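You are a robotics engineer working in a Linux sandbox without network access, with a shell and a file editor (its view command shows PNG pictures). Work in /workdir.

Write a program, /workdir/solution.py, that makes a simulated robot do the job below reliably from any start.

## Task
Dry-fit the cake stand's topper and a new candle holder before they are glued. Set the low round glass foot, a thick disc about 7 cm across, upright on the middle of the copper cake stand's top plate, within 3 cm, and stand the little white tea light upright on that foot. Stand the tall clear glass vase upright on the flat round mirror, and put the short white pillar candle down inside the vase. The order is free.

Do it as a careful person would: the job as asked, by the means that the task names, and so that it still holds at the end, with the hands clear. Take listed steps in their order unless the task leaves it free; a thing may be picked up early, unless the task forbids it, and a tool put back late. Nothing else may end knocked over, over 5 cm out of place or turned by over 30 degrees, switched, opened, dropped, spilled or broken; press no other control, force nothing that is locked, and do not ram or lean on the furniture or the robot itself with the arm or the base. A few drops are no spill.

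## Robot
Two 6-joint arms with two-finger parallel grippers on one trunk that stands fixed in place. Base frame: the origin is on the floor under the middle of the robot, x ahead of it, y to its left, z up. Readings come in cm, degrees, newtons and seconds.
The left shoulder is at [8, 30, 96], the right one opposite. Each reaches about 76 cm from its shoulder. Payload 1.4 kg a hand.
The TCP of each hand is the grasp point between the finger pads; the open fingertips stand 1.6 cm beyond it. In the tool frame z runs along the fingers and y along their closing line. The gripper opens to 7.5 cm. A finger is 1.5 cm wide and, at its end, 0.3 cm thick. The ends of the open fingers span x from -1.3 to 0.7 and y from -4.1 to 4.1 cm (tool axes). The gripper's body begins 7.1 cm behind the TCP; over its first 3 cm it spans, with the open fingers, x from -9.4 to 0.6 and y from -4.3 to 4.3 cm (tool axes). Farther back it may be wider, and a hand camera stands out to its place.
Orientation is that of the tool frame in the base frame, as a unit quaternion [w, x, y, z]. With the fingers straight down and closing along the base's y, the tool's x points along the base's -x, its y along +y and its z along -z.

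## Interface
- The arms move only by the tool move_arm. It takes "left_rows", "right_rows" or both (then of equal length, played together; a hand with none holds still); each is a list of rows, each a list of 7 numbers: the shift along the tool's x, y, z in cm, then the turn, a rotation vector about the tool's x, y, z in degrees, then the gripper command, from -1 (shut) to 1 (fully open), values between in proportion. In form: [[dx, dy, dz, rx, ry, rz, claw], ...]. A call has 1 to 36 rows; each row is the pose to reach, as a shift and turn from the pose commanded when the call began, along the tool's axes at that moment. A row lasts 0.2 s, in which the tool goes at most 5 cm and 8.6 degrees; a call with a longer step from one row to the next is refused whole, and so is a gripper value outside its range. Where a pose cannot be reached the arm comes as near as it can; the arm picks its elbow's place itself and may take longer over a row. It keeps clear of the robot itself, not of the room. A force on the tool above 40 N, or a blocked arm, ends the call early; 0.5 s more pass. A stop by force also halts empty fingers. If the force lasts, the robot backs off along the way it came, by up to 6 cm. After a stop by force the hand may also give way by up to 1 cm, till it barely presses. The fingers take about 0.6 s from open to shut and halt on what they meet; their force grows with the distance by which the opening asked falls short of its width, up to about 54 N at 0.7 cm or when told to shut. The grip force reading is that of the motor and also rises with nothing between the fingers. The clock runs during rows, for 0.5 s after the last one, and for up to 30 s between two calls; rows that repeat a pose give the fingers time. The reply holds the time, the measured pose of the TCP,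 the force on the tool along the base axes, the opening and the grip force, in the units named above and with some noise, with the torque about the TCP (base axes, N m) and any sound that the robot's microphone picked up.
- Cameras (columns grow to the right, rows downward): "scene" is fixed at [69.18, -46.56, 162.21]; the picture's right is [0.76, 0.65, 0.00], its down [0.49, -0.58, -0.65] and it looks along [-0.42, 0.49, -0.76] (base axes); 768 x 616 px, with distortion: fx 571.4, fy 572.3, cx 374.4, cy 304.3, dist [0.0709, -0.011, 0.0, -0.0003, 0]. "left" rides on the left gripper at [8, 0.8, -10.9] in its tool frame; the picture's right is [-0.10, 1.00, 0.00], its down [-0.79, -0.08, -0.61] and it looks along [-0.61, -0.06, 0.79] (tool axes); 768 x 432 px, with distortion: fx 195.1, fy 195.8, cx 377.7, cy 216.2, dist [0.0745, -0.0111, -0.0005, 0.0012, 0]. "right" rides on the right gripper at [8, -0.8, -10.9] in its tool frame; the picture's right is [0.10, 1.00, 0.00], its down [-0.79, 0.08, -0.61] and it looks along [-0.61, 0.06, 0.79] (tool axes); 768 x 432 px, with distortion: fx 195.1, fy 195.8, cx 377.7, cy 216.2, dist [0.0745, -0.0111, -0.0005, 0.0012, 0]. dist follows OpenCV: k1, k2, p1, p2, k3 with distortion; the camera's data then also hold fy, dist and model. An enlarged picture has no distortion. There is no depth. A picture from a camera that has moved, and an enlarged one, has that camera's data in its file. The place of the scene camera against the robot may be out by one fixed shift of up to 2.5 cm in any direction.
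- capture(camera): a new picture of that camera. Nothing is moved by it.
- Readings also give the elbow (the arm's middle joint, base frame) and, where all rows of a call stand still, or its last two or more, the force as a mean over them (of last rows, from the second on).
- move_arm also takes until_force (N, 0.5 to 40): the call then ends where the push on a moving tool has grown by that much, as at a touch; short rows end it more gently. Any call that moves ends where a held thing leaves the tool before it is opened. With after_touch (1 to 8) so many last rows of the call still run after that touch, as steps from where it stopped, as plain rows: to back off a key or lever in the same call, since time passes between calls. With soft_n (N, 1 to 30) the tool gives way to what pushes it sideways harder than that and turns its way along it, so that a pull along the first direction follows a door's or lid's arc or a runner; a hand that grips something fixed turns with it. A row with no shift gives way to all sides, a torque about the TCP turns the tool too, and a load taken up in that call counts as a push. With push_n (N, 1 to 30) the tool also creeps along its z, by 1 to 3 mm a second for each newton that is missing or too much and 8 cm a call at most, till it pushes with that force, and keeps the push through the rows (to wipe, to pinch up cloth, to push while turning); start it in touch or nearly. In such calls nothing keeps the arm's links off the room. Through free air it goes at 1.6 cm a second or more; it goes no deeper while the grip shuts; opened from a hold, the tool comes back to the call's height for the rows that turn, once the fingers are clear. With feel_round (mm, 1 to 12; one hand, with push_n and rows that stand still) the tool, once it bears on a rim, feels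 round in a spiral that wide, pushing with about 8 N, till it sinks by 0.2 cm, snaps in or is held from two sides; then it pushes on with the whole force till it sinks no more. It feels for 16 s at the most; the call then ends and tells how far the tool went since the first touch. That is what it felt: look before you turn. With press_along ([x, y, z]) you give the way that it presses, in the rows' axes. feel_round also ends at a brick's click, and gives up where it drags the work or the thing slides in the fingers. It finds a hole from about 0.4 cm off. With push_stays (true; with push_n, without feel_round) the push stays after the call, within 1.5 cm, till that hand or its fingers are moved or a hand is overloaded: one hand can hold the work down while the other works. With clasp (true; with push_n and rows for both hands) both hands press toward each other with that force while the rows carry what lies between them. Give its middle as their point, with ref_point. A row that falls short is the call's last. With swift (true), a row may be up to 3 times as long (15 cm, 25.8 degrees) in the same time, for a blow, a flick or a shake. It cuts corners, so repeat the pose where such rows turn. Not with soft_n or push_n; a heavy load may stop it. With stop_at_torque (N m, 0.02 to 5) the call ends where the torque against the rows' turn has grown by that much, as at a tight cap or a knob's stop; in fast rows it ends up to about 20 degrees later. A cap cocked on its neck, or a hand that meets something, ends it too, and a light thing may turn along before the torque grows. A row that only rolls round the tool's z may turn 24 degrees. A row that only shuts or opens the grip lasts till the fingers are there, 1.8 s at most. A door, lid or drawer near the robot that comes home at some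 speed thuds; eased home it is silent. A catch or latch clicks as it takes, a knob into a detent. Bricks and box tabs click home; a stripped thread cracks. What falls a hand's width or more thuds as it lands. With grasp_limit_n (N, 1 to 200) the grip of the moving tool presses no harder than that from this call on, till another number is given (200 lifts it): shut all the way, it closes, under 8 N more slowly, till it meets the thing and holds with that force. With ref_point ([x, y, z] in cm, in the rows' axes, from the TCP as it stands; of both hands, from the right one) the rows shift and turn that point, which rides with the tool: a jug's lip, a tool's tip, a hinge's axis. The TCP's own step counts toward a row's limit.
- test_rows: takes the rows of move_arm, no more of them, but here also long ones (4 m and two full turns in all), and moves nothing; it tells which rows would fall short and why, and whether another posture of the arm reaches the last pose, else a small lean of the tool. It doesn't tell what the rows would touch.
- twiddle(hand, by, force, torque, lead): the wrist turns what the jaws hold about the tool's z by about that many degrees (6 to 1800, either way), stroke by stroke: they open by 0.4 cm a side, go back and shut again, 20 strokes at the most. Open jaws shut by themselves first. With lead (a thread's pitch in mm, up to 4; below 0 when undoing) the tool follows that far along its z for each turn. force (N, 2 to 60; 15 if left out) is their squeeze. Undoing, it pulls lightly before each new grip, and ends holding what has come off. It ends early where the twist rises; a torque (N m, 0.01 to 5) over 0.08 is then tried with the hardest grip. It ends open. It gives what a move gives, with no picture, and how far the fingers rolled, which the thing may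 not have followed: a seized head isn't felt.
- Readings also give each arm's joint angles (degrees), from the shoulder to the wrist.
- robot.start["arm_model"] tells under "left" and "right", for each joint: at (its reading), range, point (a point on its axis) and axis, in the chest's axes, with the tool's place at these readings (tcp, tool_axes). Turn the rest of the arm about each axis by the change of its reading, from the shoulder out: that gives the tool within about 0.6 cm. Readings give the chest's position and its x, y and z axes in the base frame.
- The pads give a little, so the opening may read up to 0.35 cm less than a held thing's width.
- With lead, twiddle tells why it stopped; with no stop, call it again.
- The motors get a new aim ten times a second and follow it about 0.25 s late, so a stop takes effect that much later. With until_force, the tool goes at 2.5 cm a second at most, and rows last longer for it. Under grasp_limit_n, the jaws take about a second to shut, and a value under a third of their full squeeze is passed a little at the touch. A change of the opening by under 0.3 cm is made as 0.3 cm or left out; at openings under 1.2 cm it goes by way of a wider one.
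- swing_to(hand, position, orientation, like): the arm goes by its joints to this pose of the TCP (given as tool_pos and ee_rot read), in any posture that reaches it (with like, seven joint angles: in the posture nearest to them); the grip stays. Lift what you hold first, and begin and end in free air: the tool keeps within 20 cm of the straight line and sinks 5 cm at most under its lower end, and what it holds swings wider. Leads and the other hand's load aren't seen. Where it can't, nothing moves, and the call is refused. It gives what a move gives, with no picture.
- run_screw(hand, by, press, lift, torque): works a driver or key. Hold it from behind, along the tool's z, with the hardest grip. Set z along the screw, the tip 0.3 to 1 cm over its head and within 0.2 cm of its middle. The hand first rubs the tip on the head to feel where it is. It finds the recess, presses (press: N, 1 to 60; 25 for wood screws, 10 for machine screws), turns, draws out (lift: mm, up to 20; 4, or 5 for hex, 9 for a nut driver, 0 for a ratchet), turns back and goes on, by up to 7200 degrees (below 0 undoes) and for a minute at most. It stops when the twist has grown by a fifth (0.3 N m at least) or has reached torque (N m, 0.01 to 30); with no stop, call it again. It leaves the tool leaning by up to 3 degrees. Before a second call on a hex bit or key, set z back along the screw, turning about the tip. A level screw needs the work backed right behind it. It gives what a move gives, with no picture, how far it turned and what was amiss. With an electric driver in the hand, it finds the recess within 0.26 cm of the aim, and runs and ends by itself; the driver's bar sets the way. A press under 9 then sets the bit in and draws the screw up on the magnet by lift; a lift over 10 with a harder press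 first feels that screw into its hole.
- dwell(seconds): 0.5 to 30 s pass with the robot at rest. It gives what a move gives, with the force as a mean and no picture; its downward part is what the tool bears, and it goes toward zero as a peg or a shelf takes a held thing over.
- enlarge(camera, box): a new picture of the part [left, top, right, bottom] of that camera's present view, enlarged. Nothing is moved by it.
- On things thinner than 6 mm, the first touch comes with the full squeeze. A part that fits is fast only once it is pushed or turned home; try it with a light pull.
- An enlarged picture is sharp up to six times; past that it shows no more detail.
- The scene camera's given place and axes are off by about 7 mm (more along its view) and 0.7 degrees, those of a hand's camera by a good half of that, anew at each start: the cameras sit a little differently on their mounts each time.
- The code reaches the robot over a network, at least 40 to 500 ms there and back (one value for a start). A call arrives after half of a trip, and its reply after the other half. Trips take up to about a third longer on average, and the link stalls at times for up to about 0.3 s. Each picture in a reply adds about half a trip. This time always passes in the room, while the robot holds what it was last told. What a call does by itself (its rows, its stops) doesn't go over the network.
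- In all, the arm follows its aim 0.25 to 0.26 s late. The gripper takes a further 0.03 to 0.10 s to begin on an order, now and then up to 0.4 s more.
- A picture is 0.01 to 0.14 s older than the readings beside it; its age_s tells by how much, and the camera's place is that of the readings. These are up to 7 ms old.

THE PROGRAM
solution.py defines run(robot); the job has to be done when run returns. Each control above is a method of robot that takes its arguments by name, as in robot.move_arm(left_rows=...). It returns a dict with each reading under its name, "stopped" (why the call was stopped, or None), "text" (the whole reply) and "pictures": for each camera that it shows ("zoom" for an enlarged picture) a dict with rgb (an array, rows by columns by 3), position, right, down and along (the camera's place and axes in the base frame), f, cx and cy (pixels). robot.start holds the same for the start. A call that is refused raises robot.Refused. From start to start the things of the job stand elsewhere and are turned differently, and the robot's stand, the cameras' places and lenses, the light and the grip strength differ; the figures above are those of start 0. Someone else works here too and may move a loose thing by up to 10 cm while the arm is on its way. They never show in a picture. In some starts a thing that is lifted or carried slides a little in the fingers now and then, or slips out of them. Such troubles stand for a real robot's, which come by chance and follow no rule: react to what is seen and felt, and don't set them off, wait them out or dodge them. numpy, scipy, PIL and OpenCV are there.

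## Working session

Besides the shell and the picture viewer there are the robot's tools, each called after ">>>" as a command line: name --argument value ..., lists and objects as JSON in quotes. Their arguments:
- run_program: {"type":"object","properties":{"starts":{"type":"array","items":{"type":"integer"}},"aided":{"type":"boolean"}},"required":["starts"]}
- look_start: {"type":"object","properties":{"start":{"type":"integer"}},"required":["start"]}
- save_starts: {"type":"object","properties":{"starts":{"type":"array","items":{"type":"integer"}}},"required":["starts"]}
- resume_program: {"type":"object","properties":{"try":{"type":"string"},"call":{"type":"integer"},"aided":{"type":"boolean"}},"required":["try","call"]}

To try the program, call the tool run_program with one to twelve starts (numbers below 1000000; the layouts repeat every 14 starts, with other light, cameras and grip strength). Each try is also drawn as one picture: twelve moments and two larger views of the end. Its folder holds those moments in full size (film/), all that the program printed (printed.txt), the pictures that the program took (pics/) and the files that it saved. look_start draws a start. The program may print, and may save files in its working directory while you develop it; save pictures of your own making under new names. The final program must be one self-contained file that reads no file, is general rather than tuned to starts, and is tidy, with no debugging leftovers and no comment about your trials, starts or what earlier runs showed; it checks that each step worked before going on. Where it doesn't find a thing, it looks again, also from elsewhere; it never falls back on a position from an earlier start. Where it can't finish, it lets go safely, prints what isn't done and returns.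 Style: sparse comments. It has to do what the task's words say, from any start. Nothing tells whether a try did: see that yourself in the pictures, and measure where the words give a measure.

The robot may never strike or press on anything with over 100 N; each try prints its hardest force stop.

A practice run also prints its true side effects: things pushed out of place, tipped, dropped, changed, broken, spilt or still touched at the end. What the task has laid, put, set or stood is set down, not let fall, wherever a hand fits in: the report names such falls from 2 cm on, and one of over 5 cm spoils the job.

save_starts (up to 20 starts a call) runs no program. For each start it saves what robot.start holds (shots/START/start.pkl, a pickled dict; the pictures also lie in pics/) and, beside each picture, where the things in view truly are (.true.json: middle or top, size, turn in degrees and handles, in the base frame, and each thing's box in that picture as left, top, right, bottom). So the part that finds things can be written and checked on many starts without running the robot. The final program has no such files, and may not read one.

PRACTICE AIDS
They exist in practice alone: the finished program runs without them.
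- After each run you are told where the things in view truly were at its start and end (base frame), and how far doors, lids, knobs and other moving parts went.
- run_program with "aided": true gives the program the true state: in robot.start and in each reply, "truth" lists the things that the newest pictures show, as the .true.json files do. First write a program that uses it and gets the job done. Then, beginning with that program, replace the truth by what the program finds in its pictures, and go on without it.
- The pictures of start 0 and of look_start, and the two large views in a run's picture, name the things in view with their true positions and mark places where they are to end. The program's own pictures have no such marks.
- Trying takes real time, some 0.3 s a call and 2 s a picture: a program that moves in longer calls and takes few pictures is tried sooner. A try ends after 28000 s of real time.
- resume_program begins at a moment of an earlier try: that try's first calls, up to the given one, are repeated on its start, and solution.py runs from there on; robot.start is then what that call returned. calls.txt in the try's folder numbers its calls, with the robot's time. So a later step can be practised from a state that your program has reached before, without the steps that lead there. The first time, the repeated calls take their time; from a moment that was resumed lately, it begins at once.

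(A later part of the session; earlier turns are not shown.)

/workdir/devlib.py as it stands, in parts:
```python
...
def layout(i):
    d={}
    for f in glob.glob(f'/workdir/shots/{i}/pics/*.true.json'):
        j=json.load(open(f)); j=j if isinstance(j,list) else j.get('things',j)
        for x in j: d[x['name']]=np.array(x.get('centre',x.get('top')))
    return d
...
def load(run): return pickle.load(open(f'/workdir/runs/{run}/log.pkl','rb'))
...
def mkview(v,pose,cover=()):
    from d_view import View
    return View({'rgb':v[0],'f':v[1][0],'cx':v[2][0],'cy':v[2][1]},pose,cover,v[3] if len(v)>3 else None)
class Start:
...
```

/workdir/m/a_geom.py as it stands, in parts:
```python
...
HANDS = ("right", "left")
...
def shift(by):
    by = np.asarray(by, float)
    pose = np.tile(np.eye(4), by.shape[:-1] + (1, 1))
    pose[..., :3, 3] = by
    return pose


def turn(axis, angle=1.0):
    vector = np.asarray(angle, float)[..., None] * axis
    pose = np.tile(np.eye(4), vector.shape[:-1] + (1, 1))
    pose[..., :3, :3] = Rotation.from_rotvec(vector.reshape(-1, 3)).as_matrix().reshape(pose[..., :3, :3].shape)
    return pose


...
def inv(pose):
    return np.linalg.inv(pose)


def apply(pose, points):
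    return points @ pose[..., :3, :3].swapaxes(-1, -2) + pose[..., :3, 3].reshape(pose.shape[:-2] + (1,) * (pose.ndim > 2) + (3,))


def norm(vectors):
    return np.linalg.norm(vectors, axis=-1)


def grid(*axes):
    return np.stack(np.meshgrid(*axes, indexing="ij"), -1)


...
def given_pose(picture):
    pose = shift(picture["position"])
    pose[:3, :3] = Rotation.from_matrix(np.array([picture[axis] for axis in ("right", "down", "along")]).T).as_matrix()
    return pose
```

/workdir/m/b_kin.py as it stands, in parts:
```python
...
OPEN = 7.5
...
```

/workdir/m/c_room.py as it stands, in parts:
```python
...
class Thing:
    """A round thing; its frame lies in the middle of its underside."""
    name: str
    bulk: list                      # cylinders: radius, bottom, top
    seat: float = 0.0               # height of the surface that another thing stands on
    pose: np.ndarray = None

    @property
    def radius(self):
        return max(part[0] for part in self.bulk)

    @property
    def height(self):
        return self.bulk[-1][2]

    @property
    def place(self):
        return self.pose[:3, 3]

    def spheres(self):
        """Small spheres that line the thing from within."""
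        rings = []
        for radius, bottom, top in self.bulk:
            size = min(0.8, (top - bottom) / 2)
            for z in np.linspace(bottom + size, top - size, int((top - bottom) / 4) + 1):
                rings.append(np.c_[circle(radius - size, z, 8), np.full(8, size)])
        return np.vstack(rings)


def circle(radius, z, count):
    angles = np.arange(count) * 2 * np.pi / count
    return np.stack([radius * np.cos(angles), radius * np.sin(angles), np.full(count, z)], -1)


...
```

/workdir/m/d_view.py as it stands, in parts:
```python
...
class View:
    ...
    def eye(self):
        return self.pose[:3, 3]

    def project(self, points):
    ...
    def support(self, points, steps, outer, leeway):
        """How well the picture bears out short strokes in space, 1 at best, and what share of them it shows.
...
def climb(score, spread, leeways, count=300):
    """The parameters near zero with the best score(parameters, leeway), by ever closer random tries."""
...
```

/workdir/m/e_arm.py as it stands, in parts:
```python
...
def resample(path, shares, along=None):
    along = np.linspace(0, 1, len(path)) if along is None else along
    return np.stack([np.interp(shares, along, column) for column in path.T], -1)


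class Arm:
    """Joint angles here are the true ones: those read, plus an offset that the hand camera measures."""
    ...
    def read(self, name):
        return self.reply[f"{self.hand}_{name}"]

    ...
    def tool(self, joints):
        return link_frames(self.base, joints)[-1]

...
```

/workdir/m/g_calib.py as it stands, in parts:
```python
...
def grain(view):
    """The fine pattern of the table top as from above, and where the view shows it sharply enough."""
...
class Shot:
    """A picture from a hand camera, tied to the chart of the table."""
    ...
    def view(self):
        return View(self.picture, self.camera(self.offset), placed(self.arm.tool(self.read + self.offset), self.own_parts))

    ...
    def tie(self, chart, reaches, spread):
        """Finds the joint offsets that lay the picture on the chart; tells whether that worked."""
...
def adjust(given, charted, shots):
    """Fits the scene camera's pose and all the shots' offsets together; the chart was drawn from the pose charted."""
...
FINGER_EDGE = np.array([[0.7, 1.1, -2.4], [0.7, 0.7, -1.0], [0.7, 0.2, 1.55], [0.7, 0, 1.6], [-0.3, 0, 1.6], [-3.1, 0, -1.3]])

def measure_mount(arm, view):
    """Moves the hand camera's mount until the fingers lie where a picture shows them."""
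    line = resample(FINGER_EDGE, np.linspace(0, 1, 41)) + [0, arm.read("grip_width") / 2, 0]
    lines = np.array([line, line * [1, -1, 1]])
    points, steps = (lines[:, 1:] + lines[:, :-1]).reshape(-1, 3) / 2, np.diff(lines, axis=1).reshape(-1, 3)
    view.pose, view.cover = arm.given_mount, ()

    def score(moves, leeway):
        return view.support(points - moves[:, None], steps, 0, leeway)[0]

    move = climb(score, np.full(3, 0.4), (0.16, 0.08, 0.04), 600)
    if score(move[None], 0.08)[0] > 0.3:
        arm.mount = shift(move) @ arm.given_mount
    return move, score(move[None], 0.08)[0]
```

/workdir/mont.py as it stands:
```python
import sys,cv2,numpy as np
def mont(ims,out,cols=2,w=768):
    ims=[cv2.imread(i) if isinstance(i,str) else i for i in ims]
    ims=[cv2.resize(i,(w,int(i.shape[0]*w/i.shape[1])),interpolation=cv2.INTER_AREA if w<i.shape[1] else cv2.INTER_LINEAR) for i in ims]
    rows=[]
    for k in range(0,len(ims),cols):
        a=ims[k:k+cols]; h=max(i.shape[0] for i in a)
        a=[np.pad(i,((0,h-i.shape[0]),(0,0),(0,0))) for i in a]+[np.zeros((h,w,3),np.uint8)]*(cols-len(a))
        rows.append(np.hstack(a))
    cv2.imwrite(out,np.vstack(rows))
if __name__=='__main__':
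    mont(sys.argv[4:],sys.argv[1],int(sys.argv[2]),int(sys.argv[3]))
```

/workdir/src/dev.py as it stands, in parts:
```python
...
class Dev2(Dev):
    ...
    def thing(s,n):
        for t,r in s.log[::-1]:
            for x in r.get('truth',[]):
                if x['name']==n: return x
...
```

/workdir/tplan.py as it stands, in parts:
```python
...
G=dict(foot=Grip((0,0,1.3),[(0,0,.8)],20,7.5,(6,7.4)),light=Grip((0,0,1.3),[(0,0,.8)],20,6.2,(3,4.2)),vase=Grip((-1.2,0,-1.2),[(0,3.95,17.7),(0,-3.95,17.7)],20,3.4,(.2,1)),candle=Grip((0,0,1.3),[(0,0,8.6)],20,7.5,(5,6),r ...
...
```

View /workdir/v/a.png

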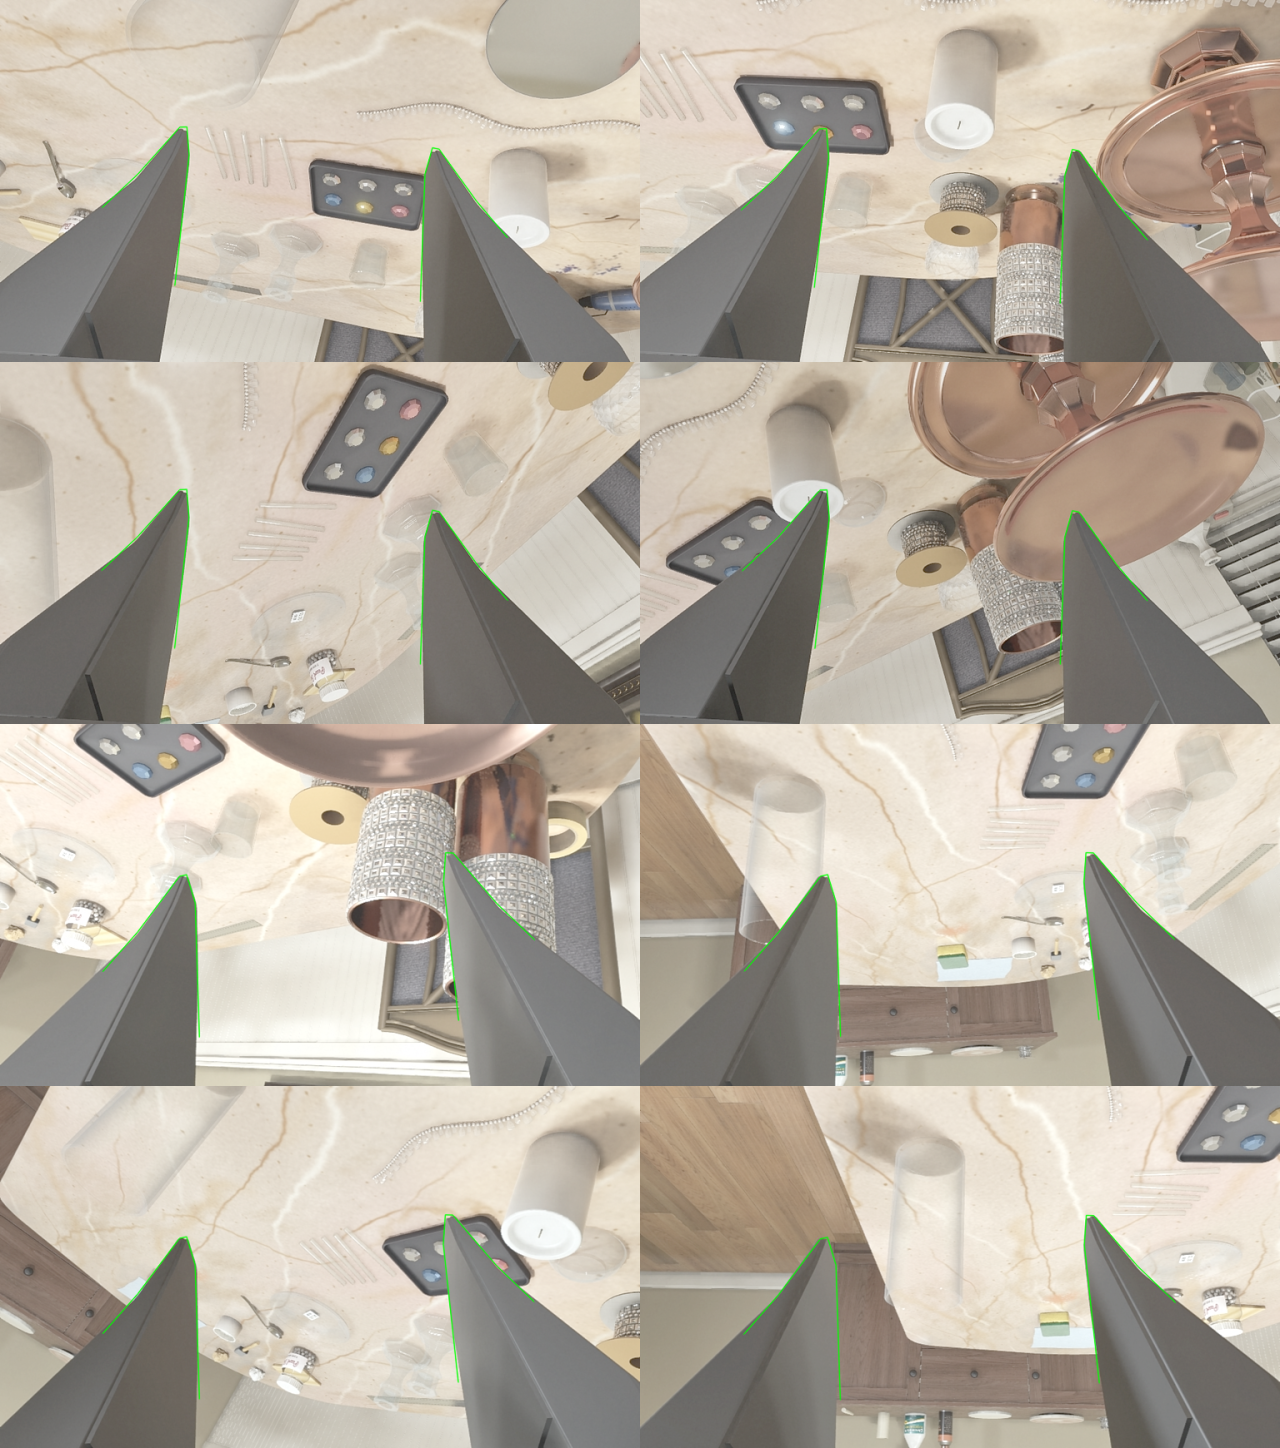

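```bash
cd /workdir && python3 - <<'E'
s=open('m/g_calib.py').read()
s=s[:s.index("def measure_mount")]+'''def measure_mount(arm, views):
    """Moves the hand camera's mount until the open fingers lie where the views, all from the given mount, show them."""
    line = resample(FINGER_EDGE, np.linspace(0, 1, 41)) + [0, OPEN / 2, 0]
    lines = np.array([line, line * [1, -1, 1]])
    points, steps = (lines[:, 1:] + lines[:, :-1]).reshape(-1, 3) / 2, np.diff(lines, axis=1).reshape(-1, 3)

    def score(moves, leeway):
        return np.mean([view.support(points - moves[:, None], steps, 0, leeway)[0] for view in views], 0)

    move = climb(score, np.full(3, 0.4), (0.16, 0.08, 0.04), 600)
    if score(move[None], 0.08)[0] > 0.3:
        arm.mount = shift(move) @ arm.given_mount
'''
open('m/g_calib.py','w').write(s)
E
mkdir -p cache && cat > mkcache.py <<'E'
from devlib import *
from g_calib import *
import time
for run in sorted(glob.glob('runs/012_*')+glob.glob('runs/014_*')):
    n=int(run.split('start')[1]); log,notes=load(run[5:]); arms={h:Arm(Start(log),h,None) for h in HANDS}
    for h,a in arms.items(): measure_mount(a,[mkview(k['view'],a.given_mount) for i,t,k in notes if t=='tips' and k['hand']==h])
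    given=given_pose(log[0][2]['pictures']['scene']); k=[k for i,t,k in notes if t=='scene'][0]; sv=mkview(k['view'],given,k['view'][4]); chart=grain(sv)[0]
    def mk(k):
        s=Shot.__new__(Shot); s.arm=arms[k['hand']]; s.offset=s.arm.offset; s.picture=k['picture']; s.read=k['read']; s.own_parts=k['own']; s.rays=s.points=np.zeros((0,3)); s.k=k; return s
    shots=[mk(k) for i,t,k in notes if t=='shot']; ok=[s for s in shots if s.tie(chart,(56,10,4),Shot.OFFSET)]
    pose=adjust(given,given,ok); sv.pose=pose; chart=grain(sv)[0]
    out={'scene':(k['view'][:4],pose,k['view'][4]),'shots':[],'hover':{}}
    for s in ok:
        v=s.view(); out['shots'].append((s.k['view'],v.pose,v.cover))
    txt=''
    for i,t,k in notes:
        if t=='hover':
            s=mk(k); p0=s.arm.tool(s.read+s.offset); good=s.tie(chart,(12,4),Shot.WANDER); v=s.view(); p1=s.arm.tool(s.read+s.offset)
            out['hover'][k['thing']]=((k['view'],v.pose,v.cover),k['truth'],good,k['picture'],p1); txt+=f" {k['thing'][0]}{len(s.points)}:{norm(p1[:3,3]-p0[:3,3]):.2f}"
    out['truth']=layout(n)
    print(n,len(ok),'dev',np.degrees(np.std([s.offset-s.arm.offset for s in ok],0)),txt,flush=True)
    pickle.dump(out,open(f'cache/{n}.pkl','wb'))
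E
time python3 mkcache.py
```

```text
0 8 dev [0.1  0.09 0.08 0.17 0.47 0.12]  v150:0.44 m165:0.16 c91:0.19 f48:0.59 l112:0.31 s84:0.16
1 8 dev [0.2  0.09 0.07 0.16 0.43 0.25]  v118:0.44 m147:0.53 c0:0.00 f68:1.01 l85:0.57 s69:0.30
3 8 dev [0.1  0.07 0.07 0.15 0.34 0.21]  v84:0.08 m175:0.18 c71:0.66 f49:0.52 l98:0.44 s67:0.21
4 7 dev [0.15 0.09 0.1  0.18 0.19 0.16]  v188:0.24 m117:0.16 c75:0.10 f55:0.37 l82:0.25 s60:0.20
5 7 dev [0.16 0.07 0.1  0.13 0.23 0.14]  v6:0.00 m122:0.11 c0:0.00 l84:0.50 s58:0.06
6 7 dev [0.12 0.06 0.06 0.24 0.27 0.13]  v158:0.28 m166:0.09 c41:0.53 f50:0.34 l101:0.38 s79:0.27
7 8 dev [0.22 0.1  0.07 0.19 0.3  0.24]  v150:0.04 m176:0.22 c15:0.00 f73:0.71 l60:0.35 s76:0.32
10 8 dev [0.18 0.09 0.08 0.2  0.34 0.32]  v150:0.30 m179:0.17 c88:0.24 f41:0.26 l94:0.13 s66:0.29
11 8 dev [0.08 0.06 0.08 0.28 0.27 0.12]  v154:0.18 m200:0.16 c110:0.05 f38:0.36 l91:0.27 s75:0.24
12 8 dev [0.14 0.1  0.14 0.14 0.37 0.16]  v115:0.22 m178:0.28 c76:0.21 f39:0.64 l112:0.29 s75:0.24
13 7 dev [0.1  0.11 0.07 0.1  0.18 0.11]  v120:0.51 m140:0.11 c0:0.00 f35:1.08 l84:0.22 s68:0.19
2 8 dev [0.12 0.09 0.1  0.21 0.38 0.4 ]  v195:0.37 m138:0.94 c78:0.09 f88:0.80 l65:0.49 s64:0.23
8 8 dev [0.12 0.11 0.08 0.27 0.34 0.12]  v69:0.17 m195:0.11 c79:0.23 f72:1.42 l105:0.30 s74:0.20
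9 7 dev [0.14 0.08 0.05 0.07 0.3  0.1 ]  v100:0.15 m187:0.07 c89:0.15 f29:0.28 l79:0.31 s90:0.17
real	2m16.760s
user	2m18.418s
sys	0m3.847s
```

```bash
cd /workdir && cat >> devlib.py <<'E'
NAMES=dict(stand="cake stand's top plate",mirror='round mirror',foot='glass foot',light='tea light',vase='glass vase',candle='short pillar candle')
SIZE=dict(stand=(10.2,23),mirror=(6.4,.3),foot=(3.6,2.5),light=(1.9,3.6),vase=(4.1,18),candle=(2.9,9.4))
def cached(n):
    c=pickle.load(open(f'/workdir/cache/{n}.pkl','rb'))
    c['views']=[mkview(*c['scene'])]+[mkview(*s) for s in c['shots']]
    c['hv']={k:mkview(*v[0]) for k,v in c['hover'].items()}
    c['T']={k:np.r_[c['truth'][v][:2],76] for k,v in NAMES.items()}
    return c
def crop(v,p,name,size=300,lines=(),gain=1,pad=1.5):
    import cv2
    from a_geom import grid
    r,h=SIZE[name]; P=v.project(p+grid([-1,1],[-1,1],[0,1]).reshape(-1,3)*[r+pad,r+pad,h]); m=(P.min(0)+P.max(0))/2; s=size/min(3000,(P.max(0)-P.min(0)).max())
    M=np.c_[np.eye(2)*s,size/2-m*s]; im=cv2.warpAffine(v.rgb[...,::-1],M,(size,size),flags=cv2.INTER_CUBIC)
    if gain!=1:
        med=np.median(im.reshape(-1,3),0); im=np.clip((im-med)*gain+150,0,255).astype(np.uint8)
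    for L in lines:
        for q in v.project(L)*s+M[:,2]: cv2.circle(im,tuple(np.clip(q*16,-1e5,1e5).astype(int)),12,(0,200,0),-1,cv2.LINE_AA,4)
    return im
E
cat > t.py <<'E'
from devlib import *
from mont import mont
name=sys.argv[1]; ims=[]
for n in range(14):
    c=cached(n)
    if name in c['hv']: ims.append(crop(c['hv'][name],np.r_[c['hover'][name][1][:2],76],name,330,gain=float(sys.argv[2]),pad=.5))
mont(ims,'v/a.png',5,330)
E
python3 t.py foot 2.5
```

```text
(no output)
```

View /workdir/v/a.png

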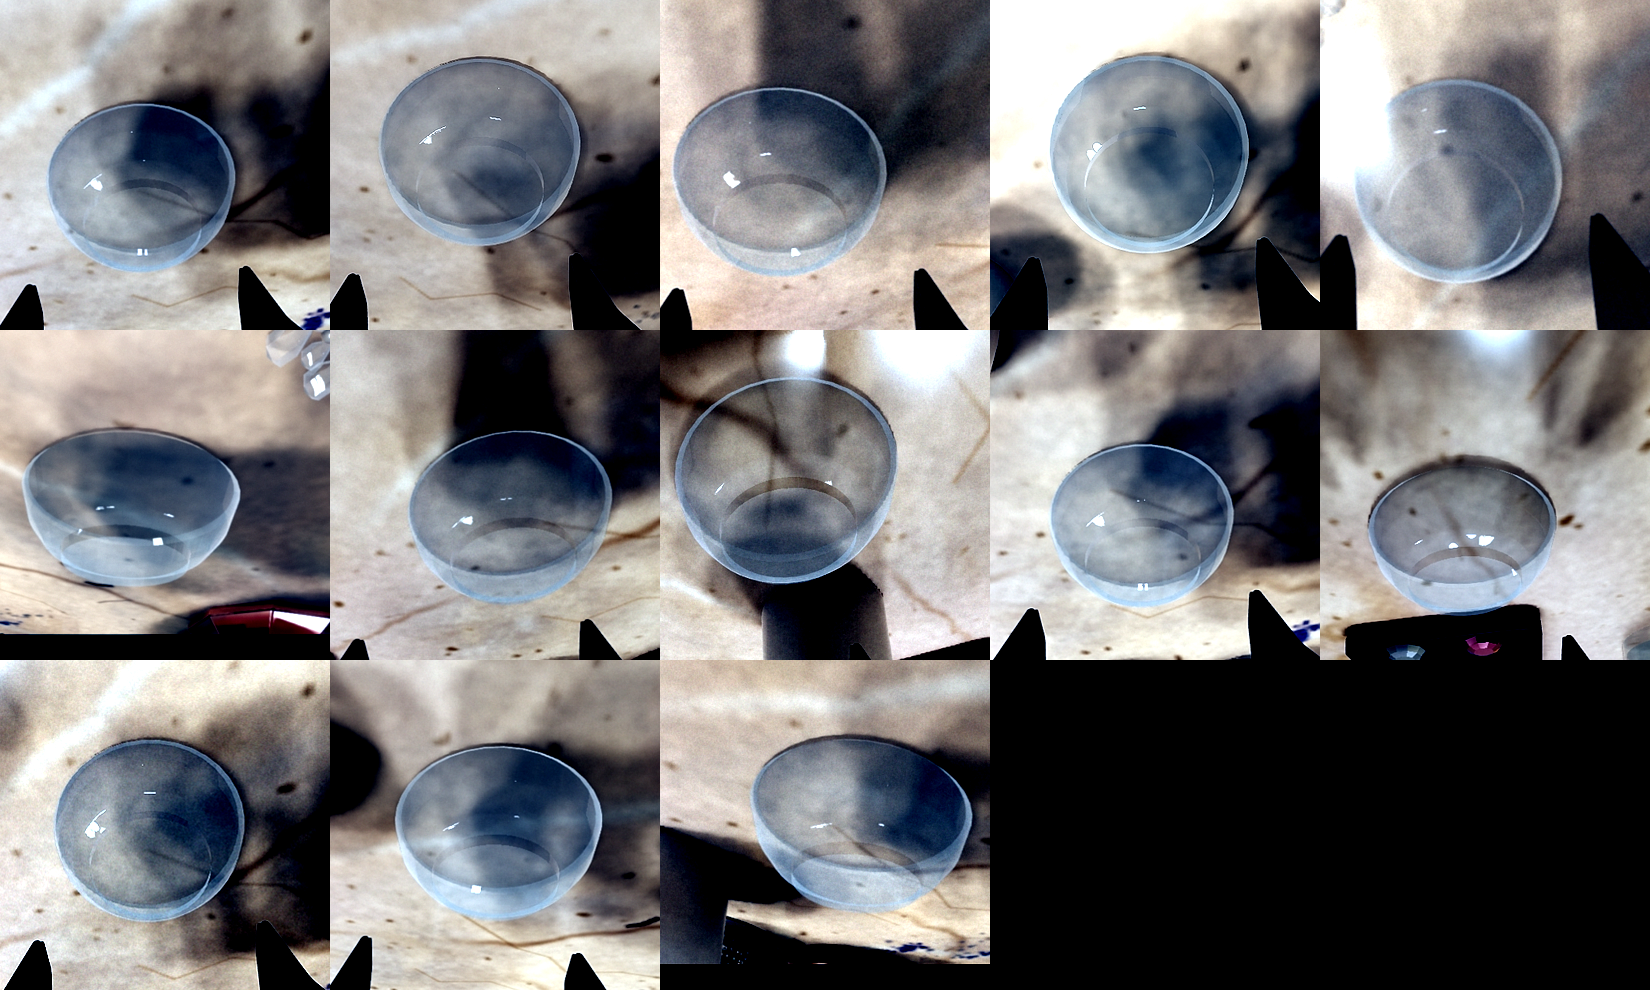

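```bash
cd /workdir && cat > t.py <<'E'
from devlib import *
from mont import mont
ims=[]
for name,g in (('vase',2),('candle',1),('light',1),('mirror',1),('stand',1)):
  for n in (0,1,5,7,8,12):
    c=cached(n); ims.append(crop(c['hv'][name],np.r_[c['hover'][name][1][:2],76],name,280,gain=g,pad=.5))
mont(ims,'v/a.png',6,280)
ims=[]
for n in (1,4,8,12):
    c=cached(n)
    for name,g in (('foot',2),('vase',2)):
        vs=c['views']+[c['views'][0]]
        ims+=[crop(v,c['T'][name],name,180,gain=g) for v in vs[:9]]
mont(ims,'v/b.png',9,180)
E
python3 t.py
```

```text
(no output)
```

View /workdir/v/a.png

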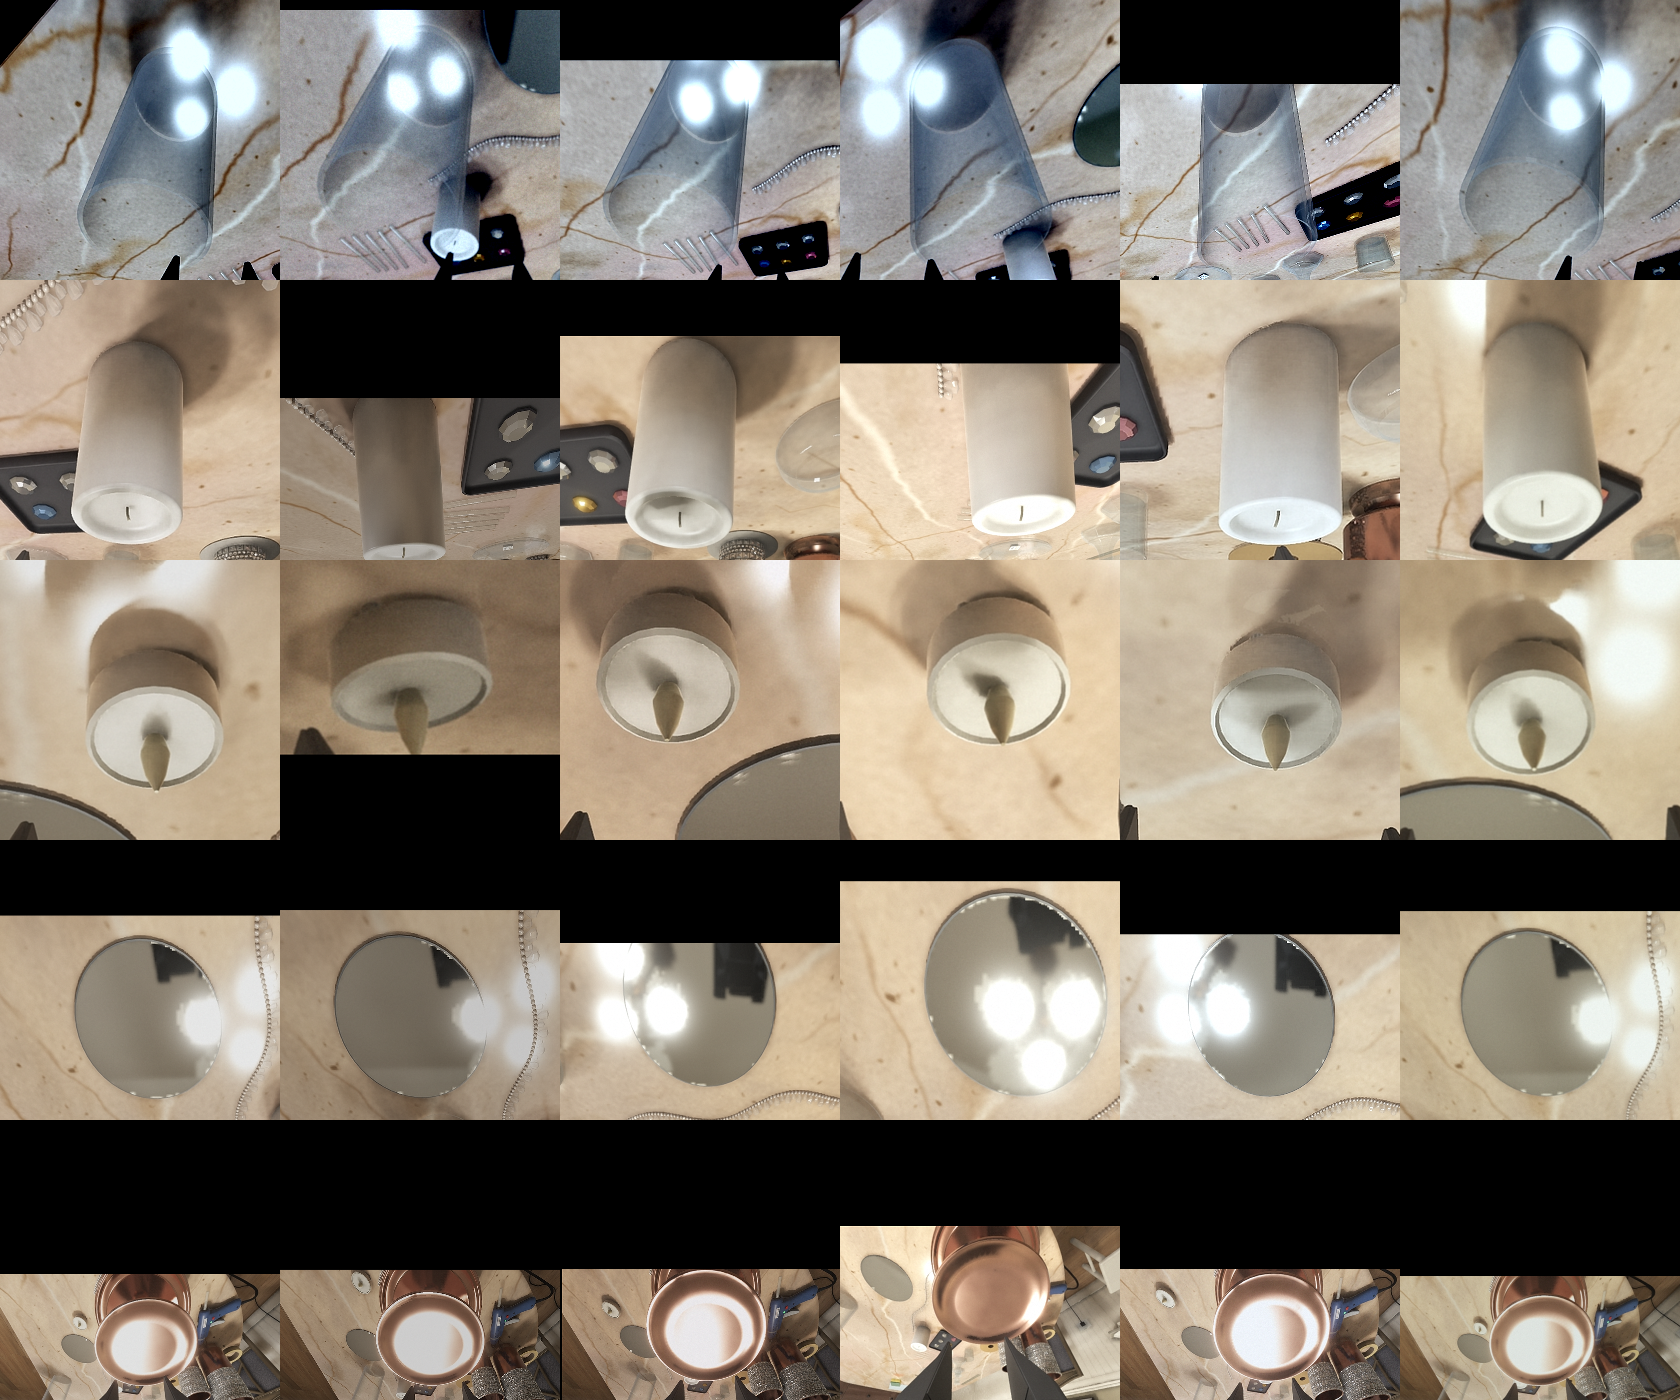

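View /workdir/v/b.png

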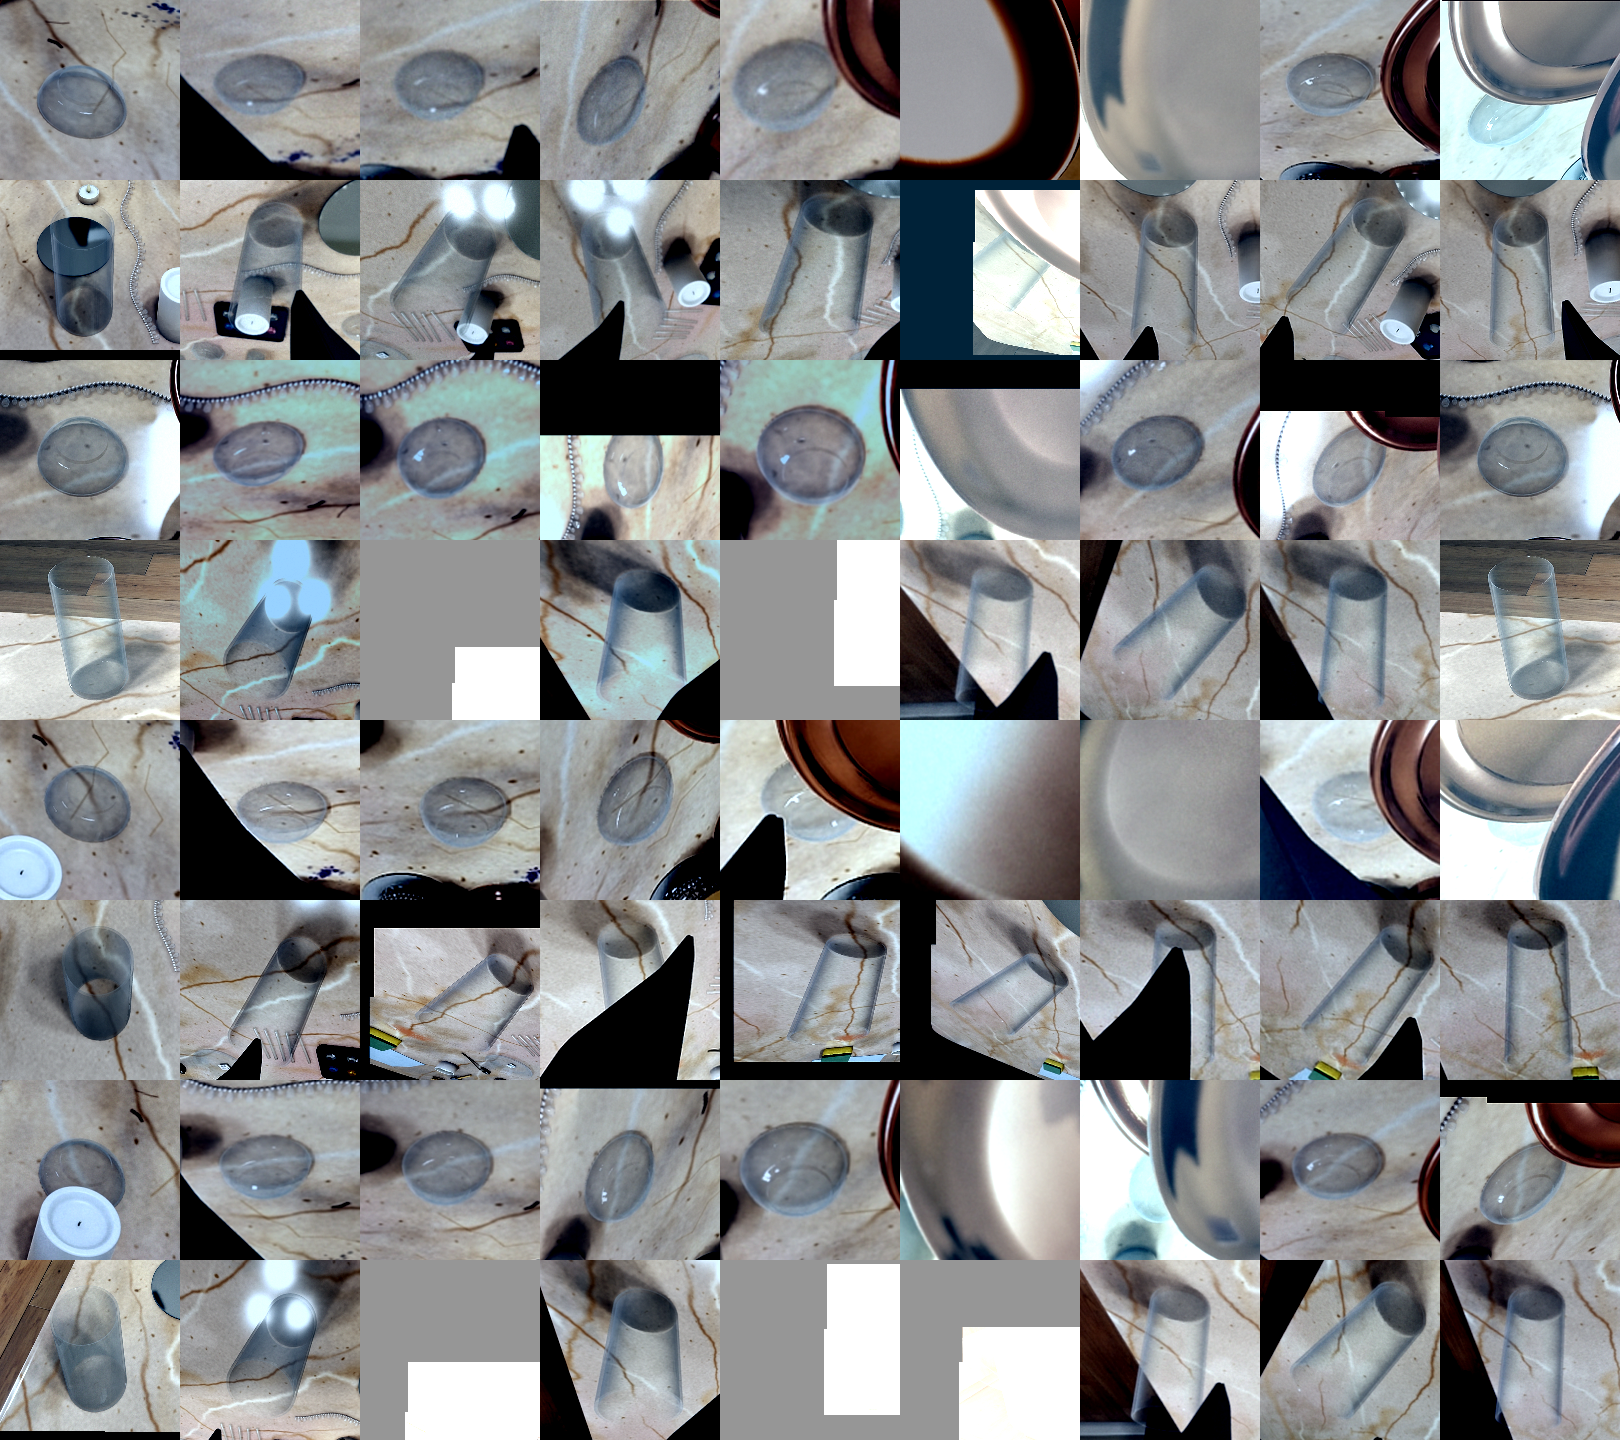

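```bash
cd /workdir && cat > m/h_find.py <<'E'
from g_calib import *
# ---------------------------------------------------------------- finding things by their outlines

def strokes(outline, poses, eye, count):
    """Short strokes along a thing's outline as seen from the eye, for each of its poses."""
    local = apply(inv(poses), eye[None])[:, 0]
    away, above = norm(local[:, :2])[:, None] + 1e-6, local[:, 2:]
    frames = poses @ turn(Z, np.arctan2(local[:, 1], local[:, 0]))
    points, steps, tints = [], [], []
    for tint, profile in outline:
        r, z = np.array(profile, float).T
        grazing = np.arccos(np.clip((r[:-1] + np.diff(r) / np.diff(z) * (above - z[:-1])) / away, -1, 1))
        angles = np.c_[np.pi * (above < z[0]), grazing.repeat(2, 1), np.pi * (above > z[-1])]
        blend = resample(np.eye(2 * len(r)), np.linspace(0, 1, count * max(2, 2 * len(r) - 1) + 1)).T
        r, z, angles = r.repeat(2) @ blend, z.repeat(2) @ blend, angles @ blend
        half = np.stack([r * np.cos(angles), r * np.sin(angles), z + 0 * angles], -1)
        line = apply(frames, np.concatenate([half, half[:, -2::-1] * [1, -1, 1]], 1))
        points.append(line[:, :-1])
        steps.append(np.diff(line, axis=1))
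        tints.append(np.full(line.shape[1] - 1, tint))
    return np.concatenate(points, 1), np.concatenate(steps, 1), np.concatenate(tints)


def likeness(thing, poses, views, leeway):
    """How well the views bear out the thing at each pose; a pose that they hardly show gets little."""
    count = int(np.clip(2.5 / leeway, 4, 16))
    fit, shown = np.sum([view.support(*strokes(thing.outline, poses, view.eye, count), leeway) for view in views], 0)
    return fit / (shown + 0.3 * np.sqrt(len(views)))
E
python3 - <<'E'
s=open('/workdir/m/c_room.py').read()
s=s.replace("""    seat: float = 0.0   ""","""    outline: list                   # convex pieces: how much greyer than the table they look, and (radius, height) pairs
    seat: float = 0.0   """)
open('/workdir/m/c_room.py','w').write(s)
E
cat >> devlib.py <<'E'
def things():
    from c_room import Thing
    return dict(stand=Thing('cake stand',[(4.4,0,21),(10.2,9.5,11),(8.1,21,22.9)],[(-.5,[(8.05,22.8)]),(-.5,[(10.2,10.8)])],21.6),
     mirror=Thing('round mirror',[(6.35,0,.3)],[(1,[(6.35,.3)])],.3),
     foot=Thing('glass foot',[(3.6,0,1.7),(2.2,1.7,2.45)],[(1,[(3.55,.2),(3.1,1.4),(2.2,2.45)])],2.45),
     light=Thing('tea light',[(1.9,0,1.7),(.5,1.7,3.6)],[(0,[(1.9,0),(1.9,1.7)]),(1,[(1.9,1.7)])]),
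     vase=Thing('glass vase',[(4.1,0,18)],[(1,[(4.1,0),(4.1,18)]),(0,[(3.9,.5)])],.9),
     candle=Thing('short pillar candle',[(2.9,0,9.4)],[(1,[(2.9,0),(2.9,9.3)]),(0,[(2.9,9.3)])]))
E
cat > t.py <<'E'
from devlib import *
from h_find import *
from mont import mont
import time
T=things(); ims=[]
for n in (0,7,12):
    c=cached(n)
    for name,th in T.items():
        v=c['hv'][name]; p=np.r_[c['hover'][name][1][:2],76]; t0=time.time()
        m=climb(lambda m,l: likeness(th,shift(p+m),[v],l),np.array([.8,.8,.2]),(.4,.2,.1,.05),150)
        P,S,ti=strokes(th.outline,shift([p+m]),v.eye,12)
        print(n,name,m,[np.round(v.support(P,S,k,.1)[0],2) for k in (0,ti)],'%.1f'%(time.time()-t0))
        ims.append(crop(v,p,name,280,P,pad=.5))
mont(ims,'v/a.png',6,280)
E
python3 t.py
```

```text
0 stand [-0.63  0.57  0.12] [array([0.03]), array([0.03])] 0.2
0 mirror [ 1.05 -0.11 -0.11] [array([0.16]), array([0.89])] 0.2
0 foot [ 0.66 -0.14 -0.03] [array([0.26]), array([0.92])] 0.2
0 light [ 1.21 -0.24 -0.1 ] [array([0.31]), array([0.46])] 0.2
0 vase [ 0.89  0.33 -0.19] [array([0.09]), array([0.16])] 0.2
0 candle [ 1.27  0.28 -0.65] [array([0.27]), array([0.54])] 0.2
7 stand [-0.15  1.33  0.04] [array([0.1]), array([0.21])] 0.1
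7 mirror [0.04 1.18 0.15] [array([0.15]), array([0.88])] 0.1
7 foot [-0.36  1.16  0.19] [array([0.24]), array([0.89])] 0.2
7 light [ 0.25  0.81 -0.12] [array([0.33]), array([0.47])] 0.2
7 vase [0.39 1.22 0.16] [array([0.12]), array([0.2])] 0.1
7 candle [2.25 0.53 0.28] [array([0.13]), array([0.28])] 0.2
12 stand [ 0.46 -0.56 -0.57] [array([0.07]), array([0.13])] 0.1
12 mirror [ 0.14 -0.46 -0.13] [array([0.17]), array([0.75])] 0.2
12 foot [-0.01 -0.57  0.06] [array([0.27]), array([0.92])] 0.2
12 light [ 0.37 -0.6  -0.19] [array([0.26]), array([0.4])] 0.2
12 vase [-0.04 -0.33 -0.15] [array([0.19]), array([0.24])] 0.1
12 candle [-0.02 -0.49 -0.31] [array([0.28]), array([0.44])] 0.2
```

View /workdir/v/a.png

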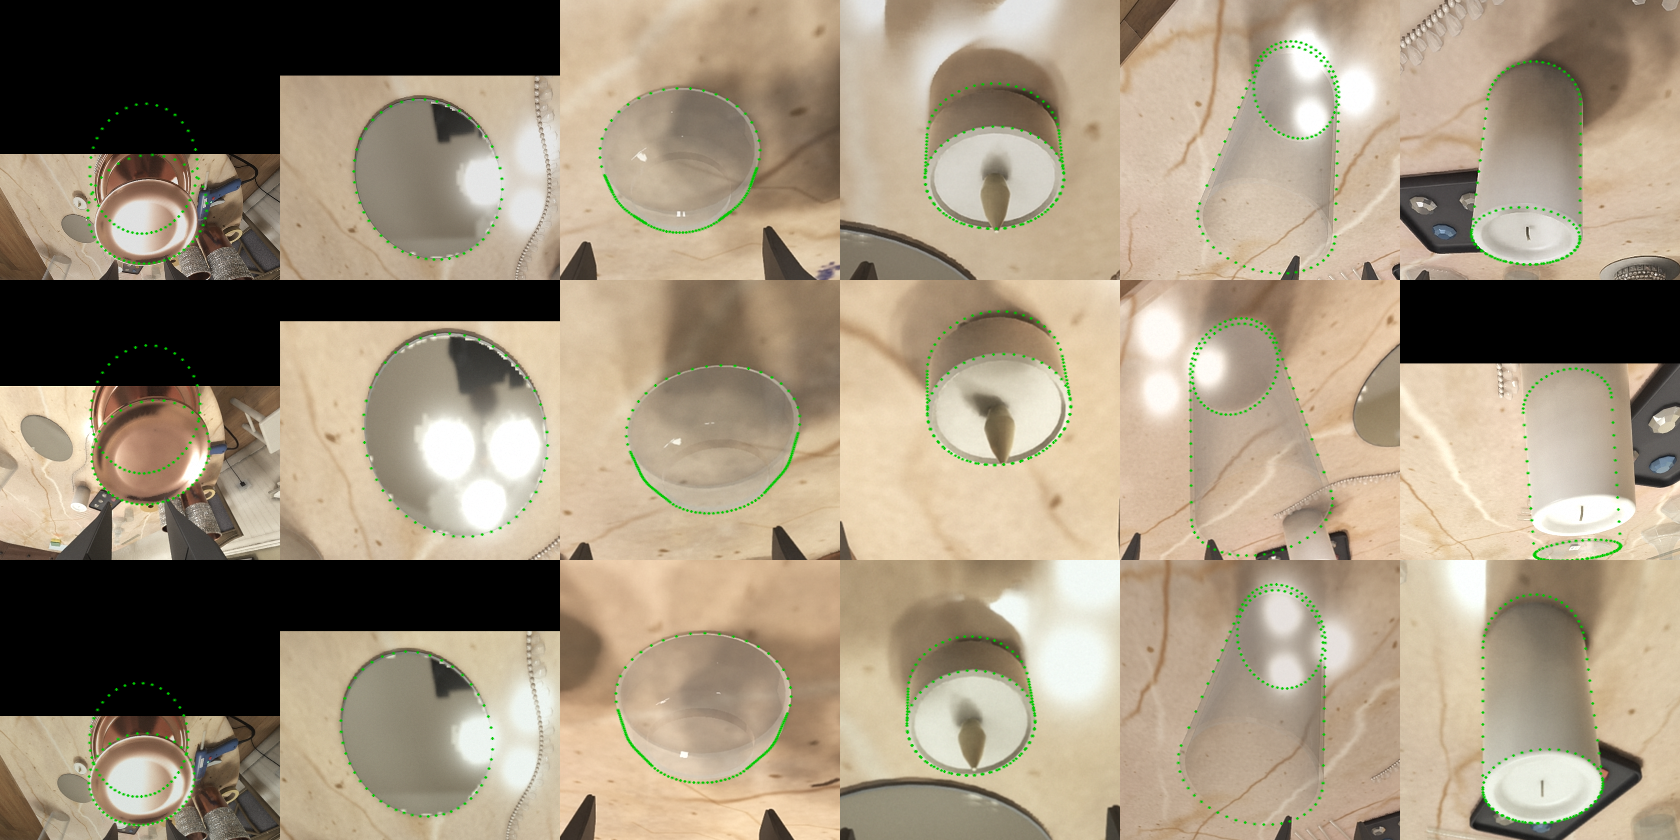

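```bash
cd /workdir && cat > t.py <<'E'
from devlib import *
from h_find import *
import time
T=things(); G={}
for n in range(14):
    c=cached(n); est={}; txt=''
    for name in ('mirror','foot','light','candle','vase','stand'):
        th=T[name]; p=c['T'][name]
        if name not in ('mirror',): p=p+est['mirror']-c['T']['mirror']
        m=climb(lambda m,l: likeness(th,shift(p+np.c_[m,0*m[:,0]]),c['views'],l),np.array([.8,.8]),(.5,.25,.12),60); est[name]=p+[*m,0]
        txt+=f' {name[0]}{likeness(th,shift([est[name]]),c["views"],.12)[0]:.2f}'
    A=np.array([c['T'][k][:2] for k in est]); B=np.array([est[k][:2] for k in est])
    f=lambda x: (A-[45,0])@np.array([[1,x[2]],[-x[2],1]])+[45,0]+x[:2]
    x=least_squares(lambda x:(f(x)-B)[:4].ravel(),np.zeros(3)).x
    print(n,'shift',x*[1,1,57],'res',(B-f(x)).ravel(),txt,flush=True); G[n]=x
pickle.dump(G,open('cache/gauge.pkl','wb'))
E
time python3 t.py
```

```text
0 shift [ 0.84 -0.09  0.48] res [ 0.12  0.09 -0.07 -0.15  0.19 -0.01 -0.24  0.06 -0.07  0.15  0.72 -0.36]  m0.60 f0.41 l0.22 c0.21 v0.18 s0.07
1 shift [-0.09 -0.92 -1.1 ] res [ 0.13  0.01 -0.03 -0.06  0.12 -0.01 -0.22  0.06 -0.06  0.05  0.22 -0.24]  m0.53 f0.38 l0.23 c0.22 v0.20 s0.12
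2 shift [ 0.59 -0.34 -0.17] res [ 0.15  0.04 -0.03 -0.14  0.24 -0.   -0.36  0.1   0.03  0.18  0.29 -0.16]  m0.56 f0.51 l0.26 c0.16 v0.21 s0.11
3 shift [-0.57 -0.01  0.24] res [ 0.07  0.04  0.02 -0.07  0.1   0.02 -0.19  0.02 -0.02 -0.05  0.41  0.01]  m0.63 f0.34 l0.24 c0.27 v0.23 s0.13
4 shift [ 0.62 -0.15 -0.59] res [ 0.   -0.    0.01 -0.03  0.03  0.01 -0.04  0.03 -0.   -0.01  0.21 -0.01]  m0.63 f0.45 l0.23 c0.30 v0.22 s0.20
5 shift [-1.1 -0.  -0.4] res [-0.03 -0.02  0.11  0.05 -0.04 -0.06 -0.03  0.03  0.03 -0.13  0.28  0.13]  m0.61 f0.35 l0.22 c0.28 v0.20 s0.18
6 shift [0.3  0.23 0.64] res [ 0.09  0.13 -0.01 -0.06  0.14  0.05 -0.21 -0.13 -0.17  0.33  0.37 -0.01]  m0.63 f0.46 l0.27 c0.18 v0.18 s0.11
7 shift [0.12 1.09 0.56] res [ 0.02  0.01  0.02  0.03  0.03 -0.02 -0.06 -0.02  0.06 -0.12  0.13  0.04]  m0.58 f0.33 l0.25 c0.27 v0.22 s0.16
8 shift [-0.36  0.66  1.06] res [ 0.02  0.08 -0.04 -0.12  0.13  0.01 -0.12  0.03 -0.12  0.18  0.49 -0.11]  m0.73 f0.38 l0.24 c0.26 v0.24 s0.08
9 shift [0.87 0.26 0.2 ] res [-0.01  0.01 -0.05 -0.02  0.09  0.04 -0.02 -0.03 -0.19  0.06  0.21  0.02]  m0.61 f0.39 l0.23 c0.26 v0.21 s0.17
10 shift [ 0.25 -0.96 -0.73] res [ 0.05  0.07 -0.03 -0.02  0.05  0.02 -0.07 -0.07 -0.04  0.1   0.15 -0.04]  m0.66 f0.35 l0.27 c0.22 v0.21 s0.13
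11 shift [ 0.05 -0.22  0.02] res [ 0.1   0.07  0.   -0.1   0.15  0.03 -0.26  0.01  0.03  0.16  0.47 -0.07]  m0.69 f0.45 l0.26 c0.23 v0.19 s0.09
12 shift [ 0.05 -0.43 -0.02] res [ 0.06  0.05  0.01 -0.06  0.13  0.01 -0.2  -0.   -0.13  0.1  -0.09 -0.33]  m0.65 f0.43 l0.22 c0.26 v0.19 s0.11
13 shift [-1.03 -0.48 -0.35] res [-0.01 -0.01  0.04 -0.06  0.06  0.01 -0.1   0.06  0.02 -0.05  0.29  0.09]  m0.70 f0.36 l0.20 c0.28 v0.23 s0.18
real	1m10.474s
user	1m5.943s
sys	0m3.571s
```

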